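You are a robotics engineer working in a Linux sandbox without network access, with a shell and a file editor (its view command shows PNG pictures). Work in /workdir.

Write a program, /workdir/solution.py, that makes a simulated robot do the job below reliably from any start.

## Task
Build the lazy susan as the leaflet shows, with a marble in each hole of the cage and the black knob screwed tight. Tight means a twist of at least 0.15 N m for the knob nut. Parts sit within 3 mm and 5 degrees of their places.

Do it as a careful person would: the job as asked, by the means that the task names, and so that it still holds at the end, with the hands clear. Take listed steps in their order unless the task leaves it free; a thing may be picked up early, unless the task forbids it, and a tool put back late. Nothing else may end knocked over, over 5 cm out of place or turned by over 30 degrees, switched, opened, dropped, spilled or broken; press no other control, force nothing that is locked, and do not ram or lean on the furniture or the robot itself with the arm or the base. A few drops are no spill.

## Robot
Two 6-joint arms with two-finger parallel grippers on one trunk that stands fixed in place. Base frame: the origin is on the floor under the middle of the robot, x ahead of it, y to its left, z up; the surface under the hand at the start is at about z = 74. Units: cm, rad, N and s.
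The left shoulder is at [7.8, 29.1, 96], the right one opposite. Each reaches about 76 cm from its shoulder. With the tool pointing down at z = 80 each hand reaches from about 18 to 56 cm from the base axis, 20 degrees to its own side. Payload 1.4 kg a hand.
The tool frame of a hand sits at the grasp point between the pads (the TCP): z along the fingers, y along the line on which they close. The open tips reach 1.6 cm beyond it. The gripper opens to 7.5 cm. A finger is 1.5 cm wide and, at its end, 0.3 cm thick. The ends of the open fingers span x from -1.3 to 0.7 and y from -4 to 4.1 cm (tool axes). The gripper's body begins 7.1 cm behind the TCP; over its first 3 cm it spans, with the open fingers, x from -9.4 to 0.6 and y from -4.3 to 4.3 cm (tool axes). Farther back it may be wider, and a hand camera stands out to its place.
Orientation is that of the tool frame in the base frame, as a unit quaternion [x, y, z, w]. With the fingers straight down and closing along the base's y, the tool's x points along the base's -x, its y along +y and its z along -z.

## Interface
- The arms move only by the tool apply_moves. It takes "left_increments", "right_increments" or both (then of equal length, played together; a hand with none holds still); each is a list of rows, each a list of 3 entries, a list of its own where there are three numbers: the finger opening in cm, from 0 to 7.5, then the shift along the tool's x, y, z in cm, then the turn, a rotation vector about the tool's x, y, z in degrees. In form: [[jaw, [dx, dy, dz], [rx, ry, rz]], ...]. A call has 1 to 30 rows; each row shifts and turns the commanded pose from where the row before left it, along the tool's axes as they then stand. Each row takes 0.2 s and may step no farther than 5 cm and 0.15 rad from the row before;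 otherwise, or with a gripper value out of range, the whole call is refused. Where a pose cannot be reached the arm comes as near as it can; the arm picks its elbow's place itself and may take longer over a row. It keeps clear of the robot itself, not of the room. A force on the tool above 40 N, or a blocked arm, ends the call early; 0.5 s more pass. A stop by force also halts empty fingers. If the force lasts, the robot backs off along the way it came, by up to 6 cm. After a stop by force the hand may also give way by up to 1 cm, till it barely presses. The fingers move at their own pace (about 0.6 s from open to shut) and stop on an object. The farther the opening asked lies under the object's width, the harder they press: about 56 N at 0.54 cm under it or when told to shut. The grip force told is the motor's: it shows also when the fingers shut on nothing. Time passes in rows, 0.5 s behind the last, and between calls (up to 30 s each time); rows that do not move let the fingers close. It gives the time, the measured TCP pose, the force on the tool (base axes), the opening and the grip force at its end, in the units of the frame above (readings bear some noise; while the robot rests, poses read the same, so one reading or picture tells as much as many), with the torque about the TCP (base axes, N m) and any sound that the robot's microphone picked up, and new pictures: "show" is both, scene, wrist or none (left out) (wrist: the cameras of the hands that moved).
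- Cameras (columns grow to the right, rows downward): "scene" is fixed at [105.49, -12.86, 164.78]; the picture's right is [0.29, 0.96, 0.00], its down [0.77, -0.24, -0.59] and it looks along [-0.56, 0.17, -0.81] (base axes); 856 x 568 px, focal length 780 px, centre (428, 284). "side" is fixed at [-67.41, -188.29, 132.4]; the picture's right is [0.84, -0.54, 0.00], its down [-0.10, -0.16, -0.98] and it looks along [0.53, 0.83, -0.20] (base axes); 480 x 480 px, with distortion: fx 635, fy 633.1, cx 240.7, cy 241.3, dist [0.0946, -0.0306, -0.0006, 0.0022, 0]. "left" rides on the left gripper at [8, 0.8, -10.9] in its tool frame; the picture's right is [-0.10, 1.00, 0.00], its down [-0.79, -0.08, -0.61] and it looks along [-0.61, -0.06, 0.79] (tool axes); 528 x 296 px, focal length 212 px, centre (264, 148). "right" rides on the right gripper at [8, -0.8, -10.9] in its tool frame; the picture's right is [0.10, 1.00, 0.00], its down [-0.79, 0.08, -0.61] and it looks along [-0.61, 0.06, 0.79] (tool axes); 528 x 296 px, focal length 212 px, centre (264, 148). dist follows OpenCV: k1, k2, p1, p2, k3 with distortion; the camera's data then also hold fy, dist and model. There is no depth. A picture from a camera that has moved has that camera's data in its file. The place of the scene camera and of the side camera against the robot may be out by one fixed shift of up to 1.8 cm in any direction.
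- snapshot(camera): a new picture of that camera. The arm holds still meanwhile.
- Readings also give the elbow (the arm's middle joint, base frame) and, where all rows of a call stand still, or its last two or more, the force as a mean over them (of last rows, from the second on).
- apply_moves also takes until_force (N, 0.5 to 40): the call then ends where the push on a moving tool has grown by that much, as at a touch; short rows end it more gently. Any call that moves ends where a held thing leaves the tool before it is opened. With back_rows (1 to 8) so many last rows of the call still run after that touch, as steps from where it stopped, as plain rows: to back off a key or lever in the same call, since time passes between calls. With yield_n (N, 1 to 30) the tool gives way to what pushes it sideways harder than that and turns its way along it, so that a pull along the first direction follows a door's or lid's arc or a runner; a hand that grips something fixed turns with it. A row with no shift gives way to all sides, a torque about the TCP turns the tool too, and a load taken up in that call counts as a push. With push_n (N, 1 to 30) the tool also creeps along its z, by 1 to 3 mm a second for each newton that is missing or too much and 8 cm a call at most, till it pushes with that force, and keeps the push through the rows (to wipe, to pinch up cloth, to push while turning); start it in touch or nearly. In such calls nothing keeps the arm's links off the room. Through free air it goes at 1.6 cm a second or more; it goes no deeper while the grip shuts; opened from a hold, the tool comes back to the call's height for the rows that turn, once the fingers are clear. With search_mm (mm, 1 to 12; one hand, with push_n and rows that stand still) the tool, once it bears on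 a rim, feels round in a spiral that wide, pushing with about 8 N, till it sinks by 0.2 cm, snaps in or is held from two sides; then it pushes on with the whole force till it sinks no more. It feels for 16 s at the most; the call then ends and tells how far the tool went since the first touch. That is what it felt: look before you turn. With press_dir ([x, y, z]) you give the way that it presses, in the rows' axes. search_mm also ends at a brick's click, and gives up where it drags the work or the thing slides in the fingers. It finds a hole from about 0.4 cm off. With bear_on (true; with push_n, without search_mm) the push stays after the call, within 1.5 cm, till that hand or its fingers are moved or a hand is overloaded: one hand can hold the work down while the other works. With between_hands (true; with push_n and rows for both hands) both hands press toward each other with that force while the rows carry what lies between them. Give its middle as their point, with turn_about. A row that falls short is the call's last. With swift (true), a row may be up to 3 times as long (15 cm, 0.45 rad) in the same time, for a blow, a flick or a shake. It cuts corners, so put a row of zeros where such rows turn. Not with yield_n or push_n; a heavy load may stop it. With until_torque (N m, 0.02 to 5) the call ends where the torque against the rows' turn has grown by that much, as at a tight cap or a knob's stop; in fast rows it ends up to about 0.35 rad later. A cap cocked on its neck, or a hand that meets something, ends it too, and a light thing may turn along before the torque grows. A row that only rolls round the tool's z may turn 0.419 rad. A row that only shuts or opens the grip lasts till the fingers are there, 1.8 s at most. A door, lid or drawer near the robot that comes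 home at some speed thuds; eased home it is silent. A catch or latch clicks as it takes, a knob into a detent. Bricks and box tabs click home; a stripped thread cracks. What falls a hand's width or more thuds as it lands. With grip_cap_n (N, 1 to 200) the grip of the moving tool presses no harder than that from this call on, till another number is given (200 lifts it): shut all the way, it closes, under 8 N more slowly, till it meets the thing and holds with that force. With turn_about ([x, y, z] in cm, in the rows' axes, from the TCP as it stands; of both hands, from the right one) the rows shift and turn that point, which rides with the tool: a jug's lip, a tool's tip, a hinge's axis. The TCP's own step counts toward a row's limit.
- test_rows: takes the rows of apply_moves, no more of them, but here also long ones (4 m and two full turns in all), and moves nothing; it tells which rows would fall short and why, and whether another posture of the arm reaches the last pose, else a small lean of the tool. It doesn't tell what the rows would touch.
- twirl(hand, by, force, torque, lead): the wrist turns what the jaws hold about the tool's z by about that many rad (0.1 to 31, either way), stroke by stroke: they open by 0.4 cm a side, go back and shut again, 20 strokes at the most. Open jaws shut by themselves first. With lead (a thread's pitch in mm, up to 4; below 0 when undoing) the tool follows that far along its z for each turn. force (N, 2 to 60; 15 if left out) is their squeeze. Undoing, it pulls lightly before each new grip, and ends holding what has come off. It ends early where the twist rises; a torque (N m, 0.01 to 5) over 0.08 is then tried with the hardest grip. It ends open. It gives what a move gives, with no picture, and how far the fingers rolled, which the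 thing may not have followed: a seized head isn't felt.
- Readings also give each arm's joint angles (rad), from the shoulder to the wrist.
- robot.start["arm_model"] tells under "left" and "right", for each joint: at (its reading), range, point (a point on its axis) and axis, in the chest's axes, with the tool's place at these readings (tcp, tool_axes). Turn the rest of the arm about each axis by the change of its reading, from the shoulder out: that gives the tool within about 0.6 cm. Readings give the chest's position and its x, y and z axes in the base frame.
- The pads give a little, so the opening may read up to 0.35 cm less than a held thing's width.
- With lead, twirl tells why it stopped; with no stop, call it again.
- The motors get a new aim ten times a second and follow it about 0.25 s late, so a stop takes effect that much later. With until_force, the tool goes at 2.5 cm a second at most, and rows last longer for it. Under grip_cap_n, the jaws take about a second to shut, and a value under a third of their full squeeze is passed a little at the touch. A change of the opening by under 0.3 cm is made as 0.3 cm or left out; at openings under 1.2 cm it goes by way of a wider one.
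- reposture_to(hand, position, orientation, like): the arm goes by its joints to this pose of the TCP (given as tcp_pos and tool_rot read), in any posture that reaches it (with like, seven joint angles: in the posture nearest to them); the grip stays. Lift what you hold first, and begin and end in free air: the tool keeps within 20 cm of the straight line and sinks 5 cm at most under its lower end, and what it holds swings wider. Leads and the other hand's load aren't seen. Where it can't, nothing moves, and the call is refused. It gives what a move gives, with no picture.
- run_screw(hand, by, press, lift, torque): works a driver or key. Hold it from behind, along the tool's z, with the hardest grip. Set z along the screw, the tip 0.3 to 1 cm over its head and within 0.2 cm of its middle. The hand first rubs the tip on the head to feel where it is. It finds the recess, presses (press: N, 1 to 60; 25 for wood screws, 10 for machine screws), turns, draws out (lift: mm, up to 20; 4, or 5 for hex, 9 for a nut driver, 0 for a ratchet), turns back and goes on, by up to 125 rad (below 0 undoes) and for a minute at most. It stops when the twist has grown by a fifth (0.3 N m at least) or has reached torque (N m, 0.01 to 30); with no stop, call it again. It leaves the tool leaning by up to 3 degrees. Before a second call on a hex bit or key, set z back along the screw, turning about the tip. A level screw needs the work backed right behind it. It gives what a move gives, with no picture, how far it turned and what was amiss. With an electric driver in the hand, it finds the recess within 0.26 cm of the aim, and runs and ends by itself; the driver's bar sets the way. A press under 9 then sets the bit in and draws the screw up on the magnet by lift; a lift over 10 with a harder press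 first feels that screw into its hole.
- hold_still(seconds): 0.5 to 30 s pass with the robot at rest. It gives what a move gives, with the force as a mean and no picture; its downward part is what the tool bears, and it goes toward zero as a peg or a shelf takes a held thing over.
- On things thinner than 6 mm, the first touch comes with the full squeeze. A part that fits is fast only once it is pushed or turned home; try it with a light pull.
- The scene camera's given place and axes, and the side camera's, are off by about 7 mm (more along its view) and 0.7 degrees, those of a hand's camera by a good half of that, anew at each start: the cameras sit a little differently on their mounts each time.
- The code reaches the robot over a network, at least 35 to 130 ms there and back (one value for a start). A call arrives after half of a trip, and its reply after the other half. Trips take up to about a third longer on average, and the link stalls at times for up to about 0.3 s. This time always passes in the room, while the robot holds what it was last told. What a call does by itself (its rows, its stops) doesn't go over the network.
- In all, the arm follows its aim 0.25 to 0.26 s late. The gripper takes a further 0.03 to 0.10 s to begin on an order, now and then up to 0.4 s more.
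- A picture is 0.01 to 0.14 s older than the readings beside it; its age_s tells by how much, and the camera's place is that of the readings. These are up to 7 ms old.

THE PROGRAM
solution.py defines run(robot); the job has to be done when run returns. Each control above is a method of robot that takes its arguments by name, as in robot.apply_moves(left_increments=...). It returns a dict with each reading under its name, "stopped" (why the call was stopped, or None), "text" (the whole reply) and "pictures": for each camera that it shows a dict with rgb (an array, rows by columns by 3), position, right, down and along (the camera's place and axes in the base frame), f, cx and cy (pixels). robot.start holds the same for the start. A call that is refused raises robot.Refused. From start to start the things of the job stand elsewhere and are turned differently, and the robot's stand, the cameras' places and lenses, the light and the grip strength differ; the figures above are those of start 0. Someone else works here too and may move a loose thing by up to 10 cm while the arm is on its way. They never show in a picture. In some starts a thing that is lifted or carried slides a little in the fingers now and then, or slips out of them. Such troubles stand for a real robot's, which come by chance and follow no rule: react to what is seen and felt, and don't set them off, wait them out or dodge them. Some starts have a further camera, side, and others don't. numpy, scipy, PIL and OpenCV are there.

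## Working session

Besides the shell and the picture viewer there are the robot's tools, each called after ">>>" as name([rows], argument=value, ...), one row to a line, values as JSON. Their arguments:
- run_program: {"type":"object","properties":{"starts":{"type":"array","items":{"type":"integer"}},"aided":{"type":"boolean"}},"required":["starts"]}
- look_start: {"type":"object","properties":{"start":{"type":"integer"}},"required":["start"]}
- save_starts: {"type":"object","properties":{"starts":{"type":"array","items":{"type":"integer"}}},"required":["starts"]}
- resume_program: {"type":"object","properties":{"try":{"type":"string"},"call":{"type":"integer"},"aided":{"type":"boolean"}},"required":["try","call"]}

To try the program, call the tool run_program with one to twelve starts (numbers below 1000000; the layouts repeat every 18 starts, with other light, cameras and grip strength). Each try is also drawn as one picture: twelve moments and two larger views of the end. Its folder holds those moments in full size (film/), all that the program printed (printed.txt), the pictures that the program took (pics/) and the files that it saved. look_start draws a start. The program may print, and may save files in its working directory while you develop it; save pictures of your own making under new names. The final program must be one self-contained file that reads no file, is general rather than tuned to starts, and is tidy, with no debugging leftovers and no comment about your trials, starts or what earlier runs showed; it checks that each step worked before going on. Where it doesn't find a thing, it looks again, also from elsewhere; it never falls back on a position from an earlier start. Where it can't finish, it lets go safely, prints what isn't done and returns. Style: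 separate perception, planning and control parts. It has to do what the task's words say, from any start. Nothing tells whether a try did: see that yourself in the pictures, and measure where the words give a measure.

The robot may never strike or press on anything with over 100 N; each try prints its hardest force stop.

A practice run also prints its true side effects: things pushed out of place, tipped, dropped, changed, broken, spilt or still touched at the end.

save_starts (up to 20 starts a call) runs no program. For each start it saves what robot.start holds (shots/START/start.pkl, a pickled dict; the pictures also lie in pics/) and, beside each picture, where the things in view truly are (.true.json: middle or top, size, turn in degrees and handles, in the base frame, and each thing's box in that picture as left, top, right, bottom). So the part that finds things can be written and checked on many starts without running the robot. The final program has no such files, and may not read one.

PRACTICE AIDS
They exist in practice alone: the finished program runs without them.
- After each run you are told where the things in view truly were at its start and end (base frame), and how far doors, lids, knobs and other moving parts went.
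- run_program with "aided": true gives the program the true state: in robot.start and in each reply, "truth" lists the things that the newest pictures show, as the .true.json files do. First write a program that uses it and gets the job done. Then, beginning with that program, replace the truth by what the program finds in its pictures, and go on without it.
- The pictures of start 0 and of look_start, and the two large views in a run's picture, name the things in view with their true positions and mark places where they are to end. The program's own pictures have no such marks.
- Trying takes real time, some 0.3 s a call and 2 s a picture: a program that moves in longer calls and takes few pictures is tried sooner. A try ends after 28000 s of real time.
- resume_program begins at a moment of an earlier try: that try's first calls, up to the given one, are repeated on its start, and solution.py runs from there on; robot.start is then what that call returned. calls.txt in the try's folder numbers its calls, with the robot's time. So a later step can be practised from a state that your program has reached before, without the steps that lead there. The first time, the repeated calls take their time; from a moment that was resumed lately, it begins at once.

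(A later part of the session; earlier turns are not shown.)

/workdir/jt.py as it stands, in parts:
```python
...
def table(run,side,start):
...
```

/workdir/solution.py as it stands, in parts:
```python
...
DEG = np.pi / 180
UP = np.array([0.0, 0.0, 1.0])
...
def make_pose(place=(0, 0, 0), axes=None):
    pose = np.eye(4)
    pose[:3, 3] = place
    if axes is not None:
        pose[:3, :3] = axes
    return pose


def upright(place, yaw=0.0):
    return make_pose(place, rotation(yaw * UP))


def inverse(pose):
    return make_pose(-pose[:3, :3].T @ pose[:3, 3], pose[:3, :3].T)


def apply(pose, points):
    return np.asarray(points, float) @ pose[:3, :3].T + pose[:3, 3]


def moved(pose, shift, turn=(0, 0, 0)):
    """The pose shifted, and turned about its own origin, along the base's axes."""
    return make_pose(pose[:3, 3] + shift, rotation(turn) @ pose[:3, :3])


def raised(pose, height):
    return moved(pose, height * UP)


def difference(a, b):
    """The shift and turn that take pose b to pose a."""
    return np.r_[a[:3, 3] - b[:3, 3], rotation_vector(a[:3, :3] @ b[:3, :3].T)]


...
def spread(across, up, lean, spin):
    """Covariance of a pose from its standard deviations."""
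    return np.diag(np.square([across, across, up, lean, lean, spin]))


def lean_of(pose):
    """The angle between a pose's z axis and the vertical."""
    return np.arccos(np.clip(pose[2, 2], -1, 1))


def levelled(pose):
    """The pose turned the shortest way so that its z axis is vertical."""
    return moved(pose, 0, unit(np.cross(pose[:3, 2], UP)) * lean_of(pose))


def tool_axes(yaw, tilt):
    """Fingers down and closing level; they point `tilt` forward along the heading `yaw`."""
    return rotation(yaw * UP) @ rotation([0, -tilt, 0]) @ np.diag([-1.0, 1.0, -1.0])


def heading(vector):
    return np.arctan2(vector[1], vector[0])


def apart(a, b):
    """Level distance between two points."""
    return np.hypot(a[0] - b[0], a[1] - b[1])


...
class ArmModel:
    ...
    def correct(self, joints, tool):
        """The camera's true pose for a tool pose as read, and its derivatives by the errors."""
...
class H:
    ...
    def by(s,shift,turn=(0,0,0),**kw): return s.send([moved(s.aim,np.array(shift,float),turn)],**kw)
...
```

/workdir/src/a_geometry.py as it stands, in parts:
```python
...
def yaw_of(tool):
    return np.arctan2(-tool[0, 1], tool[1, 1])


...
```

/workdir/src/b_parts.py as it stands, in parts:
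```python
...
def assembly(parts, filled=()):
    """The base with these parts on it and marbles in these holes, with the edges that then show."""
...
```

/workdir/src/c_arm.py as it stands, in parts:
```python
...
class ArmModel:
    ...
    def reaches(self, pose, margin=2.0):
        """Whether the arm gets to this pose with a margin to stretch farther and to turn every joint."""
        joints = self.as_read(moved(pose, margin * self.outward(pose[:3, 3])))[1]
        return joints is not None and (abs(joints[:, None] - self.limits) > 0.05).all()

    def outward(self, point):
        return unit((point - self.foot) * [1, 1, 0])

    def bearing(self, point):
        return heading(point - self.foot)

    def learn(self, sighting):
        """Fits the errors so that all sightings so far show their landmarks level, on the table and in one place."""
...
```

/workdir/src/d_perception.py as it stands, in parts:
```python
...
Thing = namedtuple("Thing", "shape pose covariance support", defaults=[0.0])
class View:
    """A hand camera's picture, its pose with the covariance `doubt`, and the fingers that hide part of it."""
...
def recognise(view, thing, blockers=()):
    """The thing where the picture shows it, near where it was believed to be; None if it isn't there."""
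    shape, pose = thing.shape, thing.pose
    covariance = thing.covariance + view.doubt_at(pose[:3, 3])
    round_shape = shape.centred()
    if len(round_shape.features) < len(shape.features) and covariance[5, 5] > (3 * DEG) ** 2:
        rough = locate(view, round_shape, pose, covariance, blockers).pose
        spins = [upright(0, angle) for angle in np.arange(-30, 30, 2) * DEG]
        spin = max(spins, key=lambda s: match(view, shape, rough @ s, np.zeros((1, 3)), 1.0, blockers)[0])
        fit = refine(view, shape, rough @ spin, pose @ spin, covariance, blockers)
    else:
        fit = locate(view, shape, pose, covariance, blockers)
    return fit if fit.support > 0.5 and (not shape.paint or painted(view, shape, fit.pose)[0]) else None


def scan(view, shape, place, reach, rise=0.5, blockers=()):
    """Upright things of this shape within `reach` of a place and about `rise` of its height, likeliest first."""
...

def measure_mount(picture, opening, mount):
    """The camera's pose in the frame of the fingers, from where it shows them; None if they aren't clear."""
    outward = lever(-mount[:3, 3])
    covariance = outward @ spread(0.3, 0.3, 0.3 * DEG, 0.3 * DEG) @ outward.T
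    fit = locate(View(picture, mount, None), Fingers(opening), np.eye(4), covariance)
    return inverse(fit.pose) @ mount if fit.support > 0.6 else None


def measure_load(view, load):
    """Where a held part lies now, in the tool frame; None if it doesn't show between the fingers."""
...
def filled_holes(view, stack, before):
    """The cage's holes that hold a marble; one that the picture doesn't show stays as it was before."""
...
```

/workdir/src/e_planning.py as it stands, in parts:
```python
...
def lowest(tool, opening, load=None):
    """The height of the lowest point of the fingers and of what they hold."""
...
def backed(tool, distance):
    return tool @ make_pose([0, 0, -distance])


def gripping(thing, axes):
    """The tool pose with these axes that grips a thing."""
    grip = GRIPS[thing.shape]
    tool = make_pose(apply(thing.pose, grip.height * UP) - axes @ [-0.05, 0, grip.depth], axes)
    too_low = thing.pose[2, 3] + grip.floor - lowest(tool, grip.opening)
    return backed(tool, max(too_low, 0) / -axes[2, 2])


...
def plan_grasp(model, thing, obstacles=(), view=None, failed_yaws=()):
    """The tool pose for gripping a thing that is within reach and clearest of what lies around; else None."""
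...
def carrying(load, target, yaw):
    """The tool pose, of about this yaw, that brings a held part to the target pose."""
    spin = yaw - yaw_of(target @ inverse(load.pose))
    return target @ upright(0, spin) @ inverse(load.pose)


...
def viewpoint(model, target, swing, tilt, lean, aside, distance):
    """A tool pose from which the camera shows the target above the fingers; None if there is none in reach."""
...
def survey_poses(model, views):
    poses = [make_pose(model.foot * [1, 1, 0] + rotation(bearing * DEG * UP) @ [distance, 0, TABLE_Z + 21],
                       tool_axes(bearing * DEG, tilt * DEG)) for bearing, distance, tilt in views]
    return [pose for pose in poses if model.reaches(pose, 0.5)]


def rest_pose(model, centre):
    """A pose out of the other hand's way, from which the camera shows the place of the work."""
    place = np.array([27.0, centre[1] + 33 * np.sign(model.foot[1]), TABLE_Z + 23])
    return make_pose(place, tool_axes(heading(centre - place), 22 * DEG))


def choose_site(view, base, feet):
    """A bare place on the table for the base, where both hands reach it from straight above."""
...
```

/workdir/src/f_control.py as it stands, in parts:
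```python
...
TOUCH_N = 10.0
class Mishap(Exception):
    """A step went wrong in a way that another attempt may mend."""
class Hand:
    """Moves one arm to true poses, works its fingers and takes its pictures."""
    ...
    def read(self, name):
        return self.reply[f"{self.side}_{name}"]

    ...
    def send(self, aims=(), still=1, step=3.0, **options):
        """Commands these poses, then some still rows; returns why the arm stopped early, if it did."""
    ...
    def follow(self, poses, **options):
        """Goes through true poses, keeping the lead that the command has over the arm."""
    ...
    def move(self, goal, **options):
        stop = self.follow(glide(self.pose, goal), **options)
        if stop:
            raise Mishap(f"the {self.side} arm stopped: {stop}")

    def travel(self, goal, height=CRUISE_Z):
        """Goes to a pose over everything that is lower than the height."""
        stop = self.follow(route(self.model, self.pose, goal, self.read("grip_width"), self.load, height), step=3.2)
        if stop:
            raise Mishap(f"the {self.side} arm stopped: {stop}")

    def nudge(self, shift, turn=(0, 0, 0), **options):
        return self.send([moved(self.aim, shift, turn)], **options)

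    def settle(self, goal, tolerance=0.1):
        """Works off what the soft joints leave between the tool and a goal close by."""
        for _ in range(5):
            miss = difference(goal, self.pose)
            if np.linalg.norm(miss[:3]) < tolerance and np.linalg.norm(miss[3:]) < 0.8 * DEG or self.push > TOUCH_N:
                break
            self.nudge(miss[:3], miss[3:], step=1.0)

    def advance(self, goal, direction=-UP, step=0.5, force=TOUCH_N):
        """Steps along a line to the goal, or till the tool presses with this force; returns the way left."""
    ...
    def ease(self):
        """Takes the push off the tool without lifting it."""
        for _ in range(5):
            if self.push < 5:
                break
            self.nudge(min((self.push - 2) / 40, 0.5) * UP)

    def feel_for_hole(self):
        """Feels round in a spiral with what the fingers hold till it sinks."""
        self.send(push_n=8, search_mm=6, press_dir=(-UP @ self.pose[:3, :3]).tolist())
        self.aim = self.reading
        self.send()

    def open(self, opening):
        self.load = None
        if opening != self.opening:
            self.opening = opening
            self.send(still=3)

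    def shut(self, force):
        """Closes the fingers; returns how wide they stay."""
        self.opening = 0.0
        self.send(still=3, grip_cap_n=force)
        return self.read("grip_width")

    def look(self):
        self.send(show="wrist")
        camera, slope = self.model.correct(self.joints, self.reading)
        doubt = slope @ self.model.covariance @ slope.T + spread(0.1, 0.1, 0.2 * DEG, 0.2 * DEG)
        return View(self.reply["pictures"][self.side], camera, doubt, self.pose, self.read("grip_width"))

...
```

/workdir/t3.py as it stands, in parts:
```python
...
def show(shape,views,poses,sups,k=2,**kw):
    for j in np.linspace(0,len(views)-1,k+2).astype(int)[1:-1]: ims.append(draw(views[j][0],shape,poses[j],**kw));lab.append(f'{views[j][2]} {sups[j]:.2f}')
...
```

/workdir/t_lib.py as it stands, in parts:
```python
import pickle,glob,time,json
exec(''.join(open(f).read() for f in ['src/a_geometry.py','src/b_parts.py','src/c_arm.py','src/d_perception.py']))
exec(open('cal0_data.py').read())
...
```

```bash
cd /workdir && python - <<'EOF'
s=open('src/f_control.py').read()
i=s.index('    def look(self):')
s=s[:i]+'''    def look(self, learn_mount=False):
        """A view from where the hand is; open fingers in it can tell where the camera sits against them."""
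        self.send(show="wrist")
        picture, opening = self.reply["pictures"][self.side], self.read("grip_width")
        mount = measure_mount(picture, opening, self.given_mount) if learn_mount else None
        if mount is not None:
            self.mounts.append(difference(mount, self.given_mount))
            self.model.mount = moved(self.given_mount, *np.median(self.mounts, 0).reshape(2, 3))
        camera, slope = self.model.correct(self.joints, self.reading)
        doubt = slope @ self.model.covariance @ slope.T + spread(0.1, 0.1, 0.2 * DEG, 0.2 * DEG)
        return View(picture, camera, doubt, self.pose, opening)

    def carried(self):
        """What the fingers hold, in the base frame."""
        return [self.load._replace(pose=self.pose @ self.load.pose)] if self.load else []


'''
open('src/f_control.py','w').write(s)
s=open('src/d_perception.py').read()
s=s.replace('''def measure_mount(''','''def find_again(view, thing, reach=12.0, blockers=(), wanted=lambda thing: True):
    """The thing where it was believed to be, or else the nearest like it within reach; None if there is none."""
    found = recognise(view, thing, blockers)
    if found and wanted(found):
        return found
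    others = filter(wanted, scan(view, thing.shape, thing.pose[:3, 3], reach, blockers=blockers))
    return min(others, key=lambda other: apart(other.pose[:3, 3], thing.pose[:3, 3]) - 50 * other.support, default=None)


def at_rest(thing, across=0.2):
    """What to expect of a thing that was just seen, given that it stands level."""
    up = np.sqrt(thing.covariance[2, 2] + 0.1 ** 2)
    return thing._replace(pose=levelled(thing.pose), covariance=spread(across, up, 0.3 * DEG, 5 * DEG))


def measure_mount(''')
s=s.replace("fit.support > 0.5 and","fit.support > 0.55 and")
open('src/d_perception.py','w').write(s)
EOF
cat > src/g_job.py <<'EOF'
# ---------------------------------------------------------------- the job

# How high over the table each part's foot meets the post that it fits closely.
ENTRIES = {BUSH: BOLT_TIP, CAGE: 7.5, TOP: 7.5, WASHER: BOLT_TIP, KNOB: BOLT_TIP}
THREAD_START, THREAD_PITCH = 9.15, 0.125
STROKE_FROM, STROKE_TO = 36 * DEG, -72 * DEG
ATTEMPTS = 5


class Unfinished(Exception):
    """The job can't be carried on."""


class Job:
    """Knows what lies where and what is built so far, and takes the leaflet's steps in turn."""

    def __init__(self, robot):
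        self.hands = [Hand(robot, side) for side in ("right", "left")]
        self.loose, self.parts, self.filled, self.failed_yaws = [], [], [], []
        self.stack = self.watched = None
        self.centre = np.mean([hand.model.foot for hand in self.hands], 0) * [1, 1, 0] + [34, 0, TABLE_Z]
        self.landmarks = 0

    def steps(self):
        return [("setting the base within reach", self.place_base),
                ("the bush on the bolt", lambda: self.add(BUSH)),
                ("the cage on the bush", lambda: self.add(CAGE)),
                ("a marble in each hole", self.fill_cage),
                ("the top on the marbles", lambda: self.add(TOP)),
                ("the washer on the bolt", lambda: self.add(WASHER)),
                ("the knob screwed tight", self.fasten_knob)]

    # Hands

    def other(self, hand):
        return self.hands[hand is self.hands[0]]

    def nearest(self, thing):
        return min(self.hands, key=lambda hand: apart(hand.model.foot, thing.pose[:3, 3]))

    def rest(self, hand):
        goal = rest_pose(hand.model, self.stack.pose[:3, 3] if self.stack else self.centre)
        if np.linalg.norm(difference(goal, hand.pose)[:3]) > 4:
            hand.travel(goal)

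    def work_with(self, hand):
        self.rest(self.other(hand))
        return hand

    def recover(self, mishap):
        """Tells of a mishap, puts back what a hand still holds and draws the hands up."""
        print(f"Trying again: {mishap}.")
        for hand in self.hands:
            try:
                if hand.load:
                    self.put_back(hand)
            except Mishap as further:
                print(f"Also: {further}.")
            if hand.opening == 0:
                hand.open(6.5)
            rise = CRUISE_Z - lowest(hand.pose, hand.opening)
            if rise > 1:
                hand.nudge(2 * UP, step=1.0)
                hand.nudge((rise - 2) * UP)

    def put_back(self, hand):
        thing, grasp = hand.load, hand.taken_at
        hand.travel(raised(grasp, 2.5))
        hand.advance(raised(grasp, -0.3))
        self.release(hand)
        self.loose.append(at_rest(thing._replace(pose=grasp @ thing.pose), 0.5))

    # Finding things

    def wanted(self):
        """The shapes that still have to be fetched."""
        if not self.stack:
            return [BASE]
        parts = [part for part in ENTRIES if part not in self.parts]
        return parts + [MARBLE] * (len(self.filled) < len(HOLES))

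    def is_loose(self, thing):
        """Whether a sighting is of something within reach that isn't seated in the stack."""
        place = thing.pose[:3, 3]
        if apart(self.nearest(thing).model.foot, place) > FARTHEST:
            return False
        if not self.stack:
            return True
        seats = [apply(self.stack.pose, [*hole, 0]) for hole in [(0, 0), *self.filled]]
        return min(apart(place, seat) for seat in seats) > 1.8

    def note(self, thing):
        twins = [other for other in self.loose if other.shape is thing.shape
                 and apart(other.pose[:3, 3], thing.pose[:3, 3]) < 1.6 * thing.shape.radius]
        if all(thing.support > twin.support for twin in twins):
            self.forget(twins)
            self.loose.append(at_rest(thing, 0.5))

    def forget(self, things):
        self.loose = [thing for thing in self.loose if not any(thing is other for other in things)]

    def survey(self, hand, views):
        """Looks over the table, and over the stack's deck, for everything that is still wanted."""
        self.work_with(hand).open(7.5)
        for pose in survey_poses(hand.model, views):
            hand.travel(pose)
            view, blockers = hand.look(), [self.stack] if self.stack else []
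            for shape in self.wanted():
                place = view.eye * [1, 1, 0] + 18 * hand.model.outward(view.eye) + (TABLE_Z + 0.5) * UP
                found = scan(view, shape, place, 42, blockers=blockers)
                if self.stack and shape.radius < 2:
                    deck = SEATS[TOP] + 1.2 if TOP in self.parts else 2.4
                    found += scan(view, shape, apply(self.stack.pose, deck * UP), 9)
                for thing in filter(self.is_loose, found):
                    self.note(thing)

    def candidates(self, shape):
        """Yields the places where such a part may lie, the likeliest first, and looks round for more."""
        first = self.hands[0] if not self.stack else self.busy
        searches = [(hand, views) for views in SURVEY_ROUNDS for hand in (first, self.other(first))]
        for search in [None, *searches]:
            if search:
                self.survey(*search)
            least = 0.0 if search is searches[-1] else 0.7
            while likely := [thing for thing in self.loose if thing.shape is shape and thing.support > least]:
                best = max(likely, key=lambda thing: thing.support)
                self.forget([best])
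                yield best

    def obstacles(self):
        return [thing for thing in self.loose if thing.support > 0.7] + ([self.stack] if self.stack else [])

    def see_stack(self, hand, view, stack, reach=12.0):
        """The stack as a view shows it, standing on the table about where it was; None if it doesn't show."""
        pose = upright(np.r_[stack.pose[:2, 3], TABLE_Z], heading(stack.pose[:3, 0]))
        guess = Thing(assembly(self.parts, self.filled), pose, spread(0.3, 0.05, 0.2 * DEG, 10 * DEG))
        return find_again(view, guess, reach, hand.carried() + self.other(hand).carried())

    def search_stack(self, hand):
        for looker in (hand, self.other(hand)):
            self.rest(looker)
        for looker in (self.other(hand), hand):
            found = self.see_stack(looker, looker.look(), self.stack, 24.0)
            if found:
                self.stack = found
                return
        raise Mishap("the stack isn't to be seen")

    def go_over_stack(self, hand, pose_over):
        """Brings a hand to its pose over the stack, wherever that now stands; returns its view from there."""
        for _ in range(4):
            hand.travel(pose_over(), CRUISE_Z - 1)
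            view, before = hand.look(), self.stack
            found = self.see_stack(hand, view, before)
            if not found:
                self.search_stack(hand)
                continue
            self.stack = found
            if apart(found.pose[:3, 3], before.pose[:3, 3]) < 2:
                return view
        raise Mishap("the stack isn't where it was seen")

    def calibrate(self, hand, base):
        """Learns an arm's errors from views of the base; returns the base as that arm then sees it."""
        self.work_with(hand).open(7.5)
        seen, self.landmarks = 0, self.landmarks + 1
        for viewing in CALIBRATION_VIEWS:
            pose = viewpoint(hand.model, apply(base.pose, 2 * UP), *viewing)
            if pose is None:
                continue
            hand.travel(pose)
            view = hand.look(learn_mount=True)
            found = find_again(view, base._replace(covariance=spread(0.7 if seen else 2, 0.05, 0.1 * DEG, DEG)))
            if not found:
                continue
            self.landmarks += seen > 1 and apart(found.pose[:3, 3], base.pose[:3, 3]) > 2.5
            in_camera = inverse(view.camera) @ found.pose
            hand.model.learn(Sighting(hand.joints, hand.reading, in_camera, found.covariance, self.landmarks))
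            place = apply(hand.pose @ hand.model.mount, in_camera[:3, 3])
            base, seen = at_rest(found._replace(pose=upright(np.r_[place[:2], TABLE_Z]))), seen + 1
        if seen < 4:
            raise Mishap("the base didn't show in enough views")
        return base

    # Picking up and putting down

    def inspect(self, thing):
        """Looks at a candidate from near by; returns the hand, the thing and its grasp, or None if it isn't there."""
        for _ in range(3):
            hand = self.nearest(thing)
            grasp = plan_grasp(hand.model, thing, self.obstacles())
            if grasp is None:
                return None
            self.work_with(hand).open(GRIPS[thing.shape].opening)
            hand.travel(backed(grasp, 9.5))
            view, before = hand.look(), thing
            thing = find_again(view, before, wanted=self.is_loose)
            if not thing:
                return None
            self.forget([other for other in self.loose if apart(other.pose[:3, 3], thing.pose[:3, 3]) < 1.5])
            thing = at_rest(thing)
            if apart(thing.pose[:3, 3], before.pose[:3, 3]) < 2.5:
                grasp = plan_grasp(hand.model, thing, self.obstacles(), view, self.failed_yaws)
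                return None if grasp is None else (hand, thing, grasp)
        return None

    def grasp(self, hand, thing, grasp, blockers=()):
        """Closes the fingers on a thing that has just been seen from near by."""
        grip, name = GRIPS[thing.shape], thing.shape.name
        if abs(yaw_of(grasp) - yaw_of(hand.pose)) > 10 * DEG:
            hand.move(backed(grasp, 7))
        hand.move(backed(grasp, 3.3), step=1.5)
        seen = recognise(hand.look(), thing, blockers)
        if not seen:
            self.loose.append(thing)
            raise Mishap(f"the {name} is no longer where it was")
        thing = at_rest(seen)
        grasp = gripping(thing, grasp[:3, :3])
        hand.settle(backed(grasp, 2.8), 0.25)
        if hand.advance(grasp, grasp[:3, 2], 0.8) > 0.4:
            self.failed_yaws.append(yaw_of(grasp))
            self.loose.append(thing)
            raise Mishap(f"the fingers met something beside the {name}")
        hand.ease()
        if abs(hand.shut(grip.force) - grip.width) > 0.35:
            self.loose.append(thing)
            raise Mishap(f"the fingers didn't close on the {name}")
        held = inverse(hand.pose) @ thing.pose
        held[1, 3] -= apply(held, grip.height * UP)[1]
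        hand.load, hand.taken_at, self.failed_yaws, self.busy = thing._replace(pose=held), hand.pose, [], hand

    def fetch(self, shape, prepare=None):
        """Finds such a part and lifts it; returns the hand that holds it."""
        for thing in self.candidates(shape):
            if prepare:
                prepare(thing)
            found = self.inspect(thing)
            if found:
                hand = found[0]
                self.grasp(*found)
                hand.move(raised(hand.pose, 2.5), step=0.6)
                return hand
        raise Unfinished(f"no {shape.name} is to be found within reach")

    def release(self, hand, opening=None):
        hand.ease()
        hand.open(opening or GRIPS[hand.load.shape].opening)
        hand.move(raised(hand.pose, 2.5), step=1.0)

    def check_load(self, hand, view):
        load = measure_load(view, hand.load)
        if not load:
            raise Mishap(f"the {hand.load.shape.name} doesn't sit right in the fingers")
        hand.load = load

    # The steps

    def repeat(self, attempt, count=ATTEMPTS):
        """Makes attempts till one tells that its step is done."""
        for _ in range(count):
            try:
                if attempt():
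                    return
            except Mishap as mishap:
                self.recover(mishap)
        raise Unfinished(f"{count} attempts weren't enough")

    def place_base(self):
        for hand in self.hands:
            hand.open(7.5)
            self.rest(hand)
        self.repeat(self.move_base)
        self.repeat(self.learn_site)
        for hand in self.hands[::-1]:
            self.survey(hand, SURVEY_ROUNDS[0])

    def move_base(self):
        """Carries the base by its bolt to where both hands can work over it."""
        base = next(self.candidates(BASE), None)
        if not base:
            raise Unfinished("no base is to be found within reach")
        hand = self.nearest(base)
        if not hand.model.sightings:
            base = self.calibrate(hand, base)
        axes = tool_axes(hand.model.bearing(self.centre), -5 * DEG)
        hand.travel(make_pose(self.centre + [-6, 0, 25] - 5 * hand.model.outward(self.centre), axes))
        site = choose_site(hand.look(), base, [each.model.foot for each in self.hands])
        self.loose = [base]
        hand = self.fetch(BASE)
        goal = moved(hand.taken_at, site - (hand.taken_at @ hand.load.pose)[:3, 3])
        hand.travel(raised(goal, 2.5), TABLE_Z + 5.5)
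        if hand.advance(raised(goal, -1.5), step=0.6, force=4) > 2.2:
            raise Mishap("the base came down on something")
        self.release(hand)
        self.stack, self.busy = Thing(BASE, upright(site), spread(1, 0.05, DEG, DEG)), hand
        return True

    def learn_site(self):
        """Calibrates both arms on the base where it now stands, and ties their frames together there."""
        first = self.calibrate(self.busy, self.stack._replace(shape=BASE))
        self.stack = first
        second = self.calibrate(self.other(self.busy), first)
        shift = first.pose[:3, 3] - second.pose[:3, 3]
        if np.linalg.norm(shift) > 3.5:
            self.stack = second
            raise Mishap("the hands don't agree on where the base is")
        self.other(self.busy).model.origin += shift
        return True

    def over_bolt(self, hand, load, height):
        """The tool pose that holds a part over the bolt with its foot at this height over the table."""
        yaw = hand.model.bearing(self.stack.pose[:3, 3]) + (STROKE_FROM if load.shape is KNOB else 0)
        return carrying(load, self.stack.pose @ make_pose(height * UP), yaw)

    def preview(self, thing):
        """Measures the stack with an empty hand from where a wide part will hide it, and from the other hand."""
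        hand = self.nearest(thing)
        grasp = plan_grasp(hand.model, thing)
        if grasp is not None:
            load = thing._replace(pose=inverse(grasp) @ thing.pose)
            self.work_with(hand).open(7.5)
            self.go_over_stack(hand, lambda: self.over_bolt(hand, load, BOLT_TIP + 1.8))
            self.watched = self.see_stack(self.other(hand), self.other(hand).look(), self.stack)

    def line_up(self, hand):
        """Holds the part over the bolt, with both freshly measured."""
        def hover():
            return self.over_bolt(hand, hand.load, BOLT_TIP + 1.8)

        if hand.load.shape.radius < 2:
            view = self.go_over_stack(hand, hover)
        else:
            hand.travel(hover(), CRUISE_Z - 1)
            watcher, before = self.other(hand), self.watched or self.stack
            self.watched = self.see_stack(watcher, watcher.look(), before, 18.0) or before
            shift = (self.watched.pose - before.pose)[:3, 3] * [1, 1, 0]
            if np.linalg.norm(shift) > 0.25:
                self.stack = self.stack._replace(pose=moved(self.stack.pose, shift))
                hand.move(hover())
            view = hand.look()
        self.check_load(hand, view)

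    def foot_height(self, hand):
        return (hand.pose @ hand.load.pose)[2, 3] - self.stack.pose[2, 3]

    def thread(self, hand):
        """Gets the held part's hole onto its post."""
        part = hand.load.shape
        entry, depth = ENTRIES[part], 0.3 if part is KNOB else 0.6
        for _ in range(3):
            self.line_up(hand)
            hand.settle(self.over_bolt(hand, hand.load, BOLT_TIP + 1.2), 0.15)
            hand.advance(self.over_bolt(hand, hand.load, entry + 0.4))
            hand.settle(self.over_bolt(hand, hand.load, entry + 0.35), 0.07)
            hand.advance(self.over_bolt(hand, hand.load, entry - 0.9), step=0.25)
            if abs(self.foot_height(hand) - entry) < depth or self.foot_height(hand) > entry:
                hand.ease()
                hand.feel_for_hole()
            if self.foot_height(hand) < entry - depth:
                return
            hand.move(raised(hand.pose, BOLT_TIP + 1.5 - self.foot_height(hand)), step=0.6)
        raise Mishap(f"the {part.name} didn't go onto its post")

    def press_home(self, hand):
        part = hand.load.shape
        goal = raised(hand.pose, SEATS[part] - 0.3 - self.foot_height(hand))
        hand.advance(raised(goal, 0.8), force=32 if part is CAGE else 20)
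        hand.advance(goal, step=0.3, force=32 if part is CAGE else TOUCH_N)
        place = (hand.pose @ hand.load.pose)
        self.stack = self.stack._replace(pose=upright(np.r_[place[:2, 3], TABLE_Z], heading(place[:3, 0])))
        self.release(hand)

    def on_post(self, view, part):
        """The part as it shows on the stack's axis, seated or higher up; None if it isn't there."""
        post = self.stack._replace(shape=assembly([BUSH] if part in (CAGE, TOP) else []))
        guesses = [Thing(part, self.stack.pose @ make_pose(height * UP), spread(0.1, 0.35, 0.5 * DEG, 10 * DEG))
                   for height in np.arange(SEATS[part], BOLT_TIP + 0.5, 1.0)]
        found = [thing for thing in (recognise(view, guess, [post]) for guess in guesses) if thing]
        return max(found, key=lambda thing: thing.support, default=None)

    def overlook(self, hand):
        """A pose from which a hand sees the whole stack."""
        return viewpoint(hand.model, apply(self.stack.pose, 5 * UP), 0, 8, 0, 0, 23)

    def add(self, part):
        """Sets a part on the stack and sees that it sits in its place."""
        tried = False

        def attempt():
            nonlocal tried
            seen = None
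            if tried:
                hand = self.work_with(self.busy)
                hand.open(GRIPS[part].opening)
                hand.travel(self.overlook(hand))
                seen = self.on_post(hand.look(), part)
            if seen and seen.pose[2, 3] - TABLE_Z < SEATS[part] + 0.4:
                below = upright(np.r_[seen.pose[:2, 3], TABLE_Z], heading(seen.pose[:3, 0]))
                self.parts.append(part)
                self.stack = Thing(assembly(self.parts, self.filled), below, self.stack.covariance)
                return True
            tried = True
            if seen:
                post = self.stack._replace(shape=assembly([BUSH] if part in (CAGE, TOP) else []))
                self.grasp(hand, at_rest(seen), plan_grasp(hand.model, seen), [post])
            else:
                hand = self.fetch(part, self.preview if part.radius > 2 else None)
                self.thread(hand)
            self.press_home(hand)
            return False

        self.repeat(attempt, ATTEMPTS + 1)

    def fill_cage(self):
        self.repeat(self.add_marble, len(HOLES) + 2 * ATTEMPTS)

    def count_marbles(self, hand):
        view = self.go_over_stack(hand, lambda: self.overlook(hand))
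        self.filled = filled_holes(view, self.stack, self.filled)
        self.stack = self.stack._replace(shape=assembly(self.parts, self.filled))
        return view

    def add_marble(self):
        """Counts the marbles in the cage, and adds one if a hole is empty."""
        self.count_marbles(self.work_with(self.busy))
        if len(self.filled) == len(HOLES):
            return True
        hand = self.fetch(MARBLE)
        hole = max((hole for hole in HOLES if hole not in self.filled),
                   key=lambda hole: apart(apply(self.stack.pose, [*hole, 0]), hand.model.foot))

        def marble_at(hole, height):
            return Thing(MARBLE, self.stack.pose @ make_pose([*hole, height]), None)

        def drop_pose():
            neighbours = [marble_at(other, SEATS[MARBLE]) for other in self.filled]
            pose = plan_grasp(hand.model, marble_at(hole, SEATS[CAGE] + 0.71), [self.stack, *neighbours])
            if pose is None:
                raise Mishap("a hole of the cage is out of reach")
            return pose

        self.check_load(hand, self.go_over_stack(hand, lambda: raised(drop_pose(), 8.5)))
        pose = drop_pose()
        miss = marble_at(hole, 0).pose[:3, 3] - apply(pose @ hand.load.pose, [0, 0, MARBLE.height / 2])
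        pose = moved(pose, miss * [1, 1, 0])
        hand.move(raised(pose, 2.5), step=1.5)
        hand.settle(raised(pose, 2.2), 0.2)
        hand.advance(pose, step=0.8)
        hand.settle(pose, 0.15)
        self.release(hand, 3.2)
        return False

    def fasten_knob(self):
        self.knob_on = False
        self.repeat(self.screw_knob)
        for hand in self.hands:
            self.rest(hand)

    def screw_knob(self):
        """Sets the knob on the bolt unless it stands there, and turns it stroke by stroke till it is tight."""
        hand, knob = self.busy, None
        if self.knob_on:
            knob = self.on_post(self.go_over_stack(self.work_with(hand), lambda: self.overlook(hand)), KNOB)
        if knob:
            height = knob.pose[2, 3] - self.stack.pose[2, 3]
            hand.open(6.5)
            hand.travel(raised(self.knob_grip(hand, height, STROKE_TO), 4))
            hand.move(self.knob_grip(hand, height, STROKE_TO), step=1.0)
        else:
            hand, height = self.fetch(KNOB), THREAD_START
            self.thread(hand)
            self.knob_on = True
        twists = []
        for _ in range(36):
            if not hand.load:
                self.regrip_knob(hand, height)
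            tight = self.stroke(hand, twists)
            hand.open(6.5)
            height = max(height + THREAD_PITCH * (STROKE_TO - STROKE_FROM) / (2 * np.pi), SEATS[KNOB])
            if tight:
                hand.move(raised(hand.pose, 4), step=1.0)
                knob = self.on_post(self.go_over_stack(hand, lambda: self.overlook(hand)), KNOB)
                return knob is not None and knob.pose[2, 3] - self.stack.pose[2, 3] < SEATS[KNOB] + 0.4
        raise Mishap("the knob doesn't get tight")

    def knob_grip(self, hand, height, swing):
        knob = Thing(KNOB, levelled(self.stack.pose @ make_pose(height * UP)), None)
        return gripping(knob, tool_axes(hand.model.bearing(knob.pose[:3, 3]) + swing, 0))

    def regrip_knob(self, hand, height):
        """Turns the open hand back, a little too far so that the joints' play is taken up, and grips again."""
        hand.move(self.knob_grip(hand, height, STROKE_FROM + 20 * DEG))
        hand.move(self.knob_grip(hand, height, STROKE_FROM + 10 * DEG))
        view = hand.look()
        knob = Thing(KNOB, self.stack.pose @ make_pose(height * UP), spread(0.1, 0.3, 0.5 * DEG, DEG))
        knob = recognise(view, knob)
        stack = knob and recognise(view, at_rest(self.stack), [knob])
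        if not stack or apart(stack.pose[:3, 3], knob.pose[:3, 3]) > 0.6:
            raise Mishap("the knob doesn't stand on the bolt")
        self.stack = stack
        grasp = self.knob_grip(hand, height, STROKE_FROM)
        hand.move(grasp)
        hand.settle(grasp, 0.2)
        if abs(hand.shut(GRIPS[KNOB].force) - GRIPS[KNOB].width) > 0.35:
            raise Mishap("the fingers didn't close on the knob")

    def stroke(self, hand, twists):
        """Turns the gripped knob clockwise as far as a stroke goes; returns whether it got tight."""
        start, axis = hand.pose, make_pose(apply(self.stack.pose, BOLT_TIP * UP))
        if hand.load:
            axis, hand.load = make_pose((start @ hand.load.pose)[:3, 3]), None

        def turned(angle):
            return axis @ upright(THREAD_PITCH * angle / (2 * np.pi) * UP, angle) @ inverse(axis) @ start

        for part in np.split(np.arange(1, 19) / 18 * (STROKE_TO - STROKE_FROM), 3):
            stop = hand.follow([turned(angle) for angle in part], still=2, until_torque=0.3)
            twists.append(hand.read("torque")[2])
            if stop or twists[-1] > np.median(twists) + 0.25:
                for _ in range(8):
                    if hand.read("torque")[2] > np.median(twists) + 0.35:
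                        return True
                    hand.follow([turned(yaw_of(hand.pose) - yaw_of(start) - 2 * DEG)], still=2)
        return False


def run(robot):
    job = Job(robot)
    steps = job.steps()
    for index, (_, step) in enumerate(steps):
        try:
            step()
        except (Unfinished, Mishap, robot.Refused) as reason:
            print(f"Stopped: {reason}. Not done: {', '.join(name for name, _ in steps[index:])}.")
            return
    print("The lazy susan is built.")
EOF
cat > build.py <<'EOF'
import glob,sys
code=''.join(open(f).read() for f in sorted(glob.glob('src/*.py')))
if 'final' not in sys.argv: code+='\n\n'+open('dev.py').read()
for a in sys.argv[1:]:
    if a.endswith('.py'): code+='\n\n'+open(a).read()
open('solution.py','w').write(code);compile(code,'solution.py','exec');print(len(code.split('\n')),'lines')
EOF
cat > dev.py <<'EOF'
# ---- development hooks
import pickle, sys, time, traceback, copy
np.set_printoptions(precision=2, suppress=True, linewidth=220)
_NAMES = {'base': 'turntable base', 'assembly': 'turntable base', 'bush': 'bush', 'cage': 'marble cage', 'marble': 'marble', 'top': 'turntable top', 'washer': 'thick washer', 'knob': 'knob nut'}
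_D = dict(views=[], fits=[], truth=[], t=0, calls=0, depth=0, job=None)
_F = open('say.txt', 'w')
def say(*a): print('%6.1f c%d' % (_D['t'], _D['calls']), *a, file=_F, flush=True)
def _caller(skip=('send', 'nudge', 'follow', 'w', '_caller', 'apply_moves', '<lambda>', '<genexpr>', '<listcomp>'), n=3):
    return '<'.join([f.name for f in traceback.extract_stack()[::-1] if f.name not in skip][:n])
def _truth(shape, pose, T=None):
    ts = [t for t in (T or _D['truth']) if t['name'] == _NAMES.get(shape.name)]
    if not ts: return ''
    h = 9.6 if shape.name == 'assembly' else shape.height
    c = apply(pose, [0, 0, h / 2]); t = min(ts, key=lambda t: np.linalg.norm(c - t['centre']))
    return 'err %s tilt %s/%.1f' % (c - t['centre'], t['tilt'], lean_of(pose) / DEG)
class _Robot:
    def __init__(s, r): s.r = r; s.start = r.start; s.Refused = r.Refused
    def apply_moves(s, **kw):
        rep = s.r.apply_moves(**kw); side = 'left' if 'left_increments' in kw else 'right'; rows = kw[side + '_increments']
        _D['t'] = rep['time_s']; _D['calls'] += 1
        if rep.get('pictures') and 'truth' in rep: _D['truth'] = rep['truth']
        h = [h for h in _D['job'].hands if h.side == side][0]; old = h.reply; h.reply = rep
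        extra = [l for l in rep['text'].split('\n') if not l.startswith(('left_', 'right_', 'chest', 'time', 'right j', 'left j', 'truth', 'taken'))]
        P = h.pose
        say(' .', side[0], _caller(), 'n', len(rows), 'p', P[:3, 3], 'yt %.0f %.0f' % (yaw_of(P) / DEG, np.arccos(-P[2, 2]) / DEG), 'lag', difference(h.reading, h.aim)[:3], 'F', np.array(rep[side + '_ft_force']), 'Tz', rep[side + '_torque'][2], 'w', rep[side + '_grip_width'], ' '.join(extra)[:300])
        if extra: say('EXTRA', ' | '.join(extra)[:400])
        h.reply = old
        return rep
_look = Hand.look
def look(s, *a, **k):
    v = _look(s, *a, **k); p = s.reply['pictures'][s.side]; v.index = len(_D['views'])
    _D['views'].append(dict(jpg=cv2.imencode('.png', p['rgb'])[1], f=p['f'], cx=p['cx'], cy=p['cy'], camera=v.camera, doubt=v.doubt, tool=v.tool, opening=v.opening, side=s.side, truth=s.reply.get('truth'), tag=_caller(('look', '_caller')), t=_D['t'], call=_D['calls'], joints=s.joints, reading=s.reading))
    say('LOOK', v.index, s.side, _D['views'][-1]['tag']); return v
Hand.look = look
def _plain(x):
    if isinstance(x, Shape): return ('S', x.name, [tuple(s) for s in x.solids], [(type(f).__name__, tuple(f)) for f in x.features], x.paint and tuple(x.paint), x.silhouette)
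    if isinstance(x, Thing): return ('T', _plain(x.shape), *x[1:])
    if isinstance(x, (list, tuple)): return [_plain(y) for y in x]
    return None if callable(x) else x
def _wrap(name):
    f = globals()[name]
    def w(view, *a, **k):
        _D['depth'] += 1; t0 = time.process_time()
        try: r = f(view, *a, **k)
        finally: _D['depth'] -= 1
        if _D['depth'] == 0 or name == 'scan':
            _D['fits'].append((view.index, name, _plain(a), {q: _plain(x) for q, x in k.items()}, _plain(r)))
            sh = a[0] if isinstance(a[0], Shape) else a[0].shape
            if not r and name != 'scan': say('FIT', view.index, name, sh.name, 'NONE')
            for x in (r if isinstance(r, list) else [r] if r else []):
                P = view.tool @ x.pose if name == 'measure_load' else x.pose
                say('FIT', view.index, name, sh.name, P[:3, 3], 'sup %.2f' % x.support, 'sd', np.sqrt(np.diag(x.covariance))[:3], _truth(sh, P), ('moved %s %s' % (difference(x.pose, a[0].pose)[:3], difference(x.pose, a[0].pose)[3:] / DEG)) if name == 'measure_load' else '', '%.1fs' % (time.process_time() - t0))
        return r
    globals()[name] = w
for _n in ('recognise', 'scan', 'find_again', 'measure_load'): _wrap(_n)
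_init = Job.__init__
def _jinit(s, r): _init(s, r); _D['job'] = s
Job.__init__ = _jinit
_print = print
def print(*a, **k):
    if 'file' not in k: say('PRINT', *a)
    _print(*a, **k)
_run = run
def run(robot):
    t0 = time.time()
    try: _run(_Robot(robot))
    except Exception: say(traceback.format_exc()); _print(traceback.format_exc()[-600:])
    finally:
        say('END real %.0f cpu %.0f views %d' % (time.time() - t0, time.process_time(), len(_D['views'])))
        for h in _D['job'].hands: say('ERRORS', h.side, h.model.errors[:10] / DEG, h.model.errors[10:13], h.model.errors[13:16] / DEG, h.model.errors[16:19], h.model.errors[19:] / DEG, h.model.origin, difference(h.model.mount, h.given_mount)[:3])
        pickle.dump(dict(views=_D['views'], fits=_D['fits']), open('log.pkl', 'wb'))
EOF
python build.py
cat > t6.py <<'EOF'
import pickle,time
exec(open('solution.py').read().split('# ---- development hooks')[0])
np.set_printoptions(precision=2,suppress=True,linewidth=200)
class R: start=pickle.load(open('shots/0/start.pkl','rb'))
J=Job(R)
for h in J.hands:
    M=h.model;print(h.side,M.foot,[len(survey_poses(M,v)) for v in SURVEY_ROUNDS])
    for c in ([40,0,74],[35,-12,74],[35,12,74]): print('rest',M.reaches(rest_pose(M,np.array(c,float))))
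    for tgt in ([35,-2,76],[58,1,76],[47,-17,76]):
        t0=time.time();ps=[viewpoint(M,np.array(tgt,float),*v) for v in CALIBRATION_VIEWS];print(tgt,[None if p is None else (*p[:3,3].round().astype(int).tolist(),round(np.arccos(-p[2,2])/DEG)) for p in ps],round(time.time()-t0,2))
    axes = tool_axes(M.bearing(J.centre), -5 * DEG);print('site view',M.reaches(make_pose(J.centre + [-6, 0, 25] - 5 * M.outward(J.centre), axes),.5))
M=J.hands[0].model
for sh,p in ((BASE,[58.5,1,74]),(BUSH,[65.5,-37,74.6]),(BUSH,[65.5,-52,74.6]),(CAGE,[62,-20,74.6]),(WASHER,[58,-52,74.6]),(MARBLE,[53,-45,74.6]),(MARBLE,[27,-25,74]),(KNOB,[51,-50,74.6]),(KNOB,[24,-50,74])):
    t0=time.time();g=plan_grasp(M,Thing(sh,upright(p),None));print(sh.name,p,None if g is None else (g[:3,3],round(yaw_of(g)/DEG),round(np.arccos(-g[2,2])/DEG),round(lowest(g,GRIPS[sh].opening),2)),round(time.time()-t0,2))
EOF
python t6.py
```

```text
1631 lines
right [  6.   -29.99  91.93] [4, 4]
rest True
rest False
rest True
[35, -2, 76] [(28, -9, 93, 15), (35, -9, 92, 10), (48, -11, 87, 26), (26, -6, 90, 25), (26, -12, 88, 35), (31, -11, 90, 25), None, (32, -1, 90, 0), (34, -4, 88, 0)] 0.03
[58, 1, 76] [(47, -6, 93, 21), (53, -15, 93, 28), None, (46, -3, 90, 29), (47, -6, 88, 35), (50, -8, 90, 29), None, None, (50, -4, 91, 18)] 0.11
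[47, -17, 76] [(38, -21, 93, 15), (43, -23, 92, 10), (54, -31, 87, 26), (38, -17, 90, 25), (34, -22, 88, 35), (39, -23, 90, 25), None, (45, -15, 90, 0), (45, -18, 88, 0)] 0.03
site view False
left [ 6.   30.01 91.93] [4, 4]
rest True
rest True
rest False
[35, -2, 76] [(29, 6, 93, 15), (28, -1, 92, 10), None, (32, 7, 90, 25), (26, 8, 88, 35), (27, 3, 90, 25), (48, 7, 87, 26), (36, 0, 90, 0), (34, 0, 88, 0)] 0.03
[58, 1, 76] [(47, 8, 94, 21), (45, -1, 93, 22), None, (52, 9, 90, 25), (46, 8, 88, 35), (49, 3, 90, 25), None, None, (50, 6, 91, 18)] 0.1
[47, -17, 76] [(39, -7, 94, 21), (31, -14, 93, 28), None, (42, -5, 90, 29), (38, -6, 88, 35), (37, -10, 91, 29), None, None, (39, -7, 92, 24)] 0.12
site view False
base [58.5, 1, 74] (array([58.47,  0.98, 79.97]), 31, 36, np.float64(78.42)) 0.17
bush [65.5, -37, 74.6] (array([ 65.46, -37.  ,  78.77]), -7, 32, np.float64(77.19)) 0.16
bush [65.5, -52, 74.6] (array([ 65.47, -51.99,  78.77]), -20, 44, np.float64(77.28)) 0.19
cage [62, -20, 74.6] (array([ 61.55, -20.08,  77.04]), 10, 24, np.float64(75.41)) 0.11
washer [58, -52, 74.6] (array([ 57.48, -51.78,  76.3 ]), -23, 24, np.float64(74.67)) 0.85
marble [53, -45, 74.6] (array([ 53.  , -44.95,  76.55]), -93, 0, np.float64(74.97)) 0.14
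marble [27, -25, 74] (array([ 26.95, -25.01,  75.95]), 13, 0, np.float64(74.37)) 0.05
knob [51, -50, 74.6] (array([ 51.01, -49.95,  78.38]), -99, 0, np.float64(76.8)) 0.16
knob [24, -50, 74] (array([ 23.97, -49.96,  77.78]), -48, 0, np.float64(76.2)) 0.05
```

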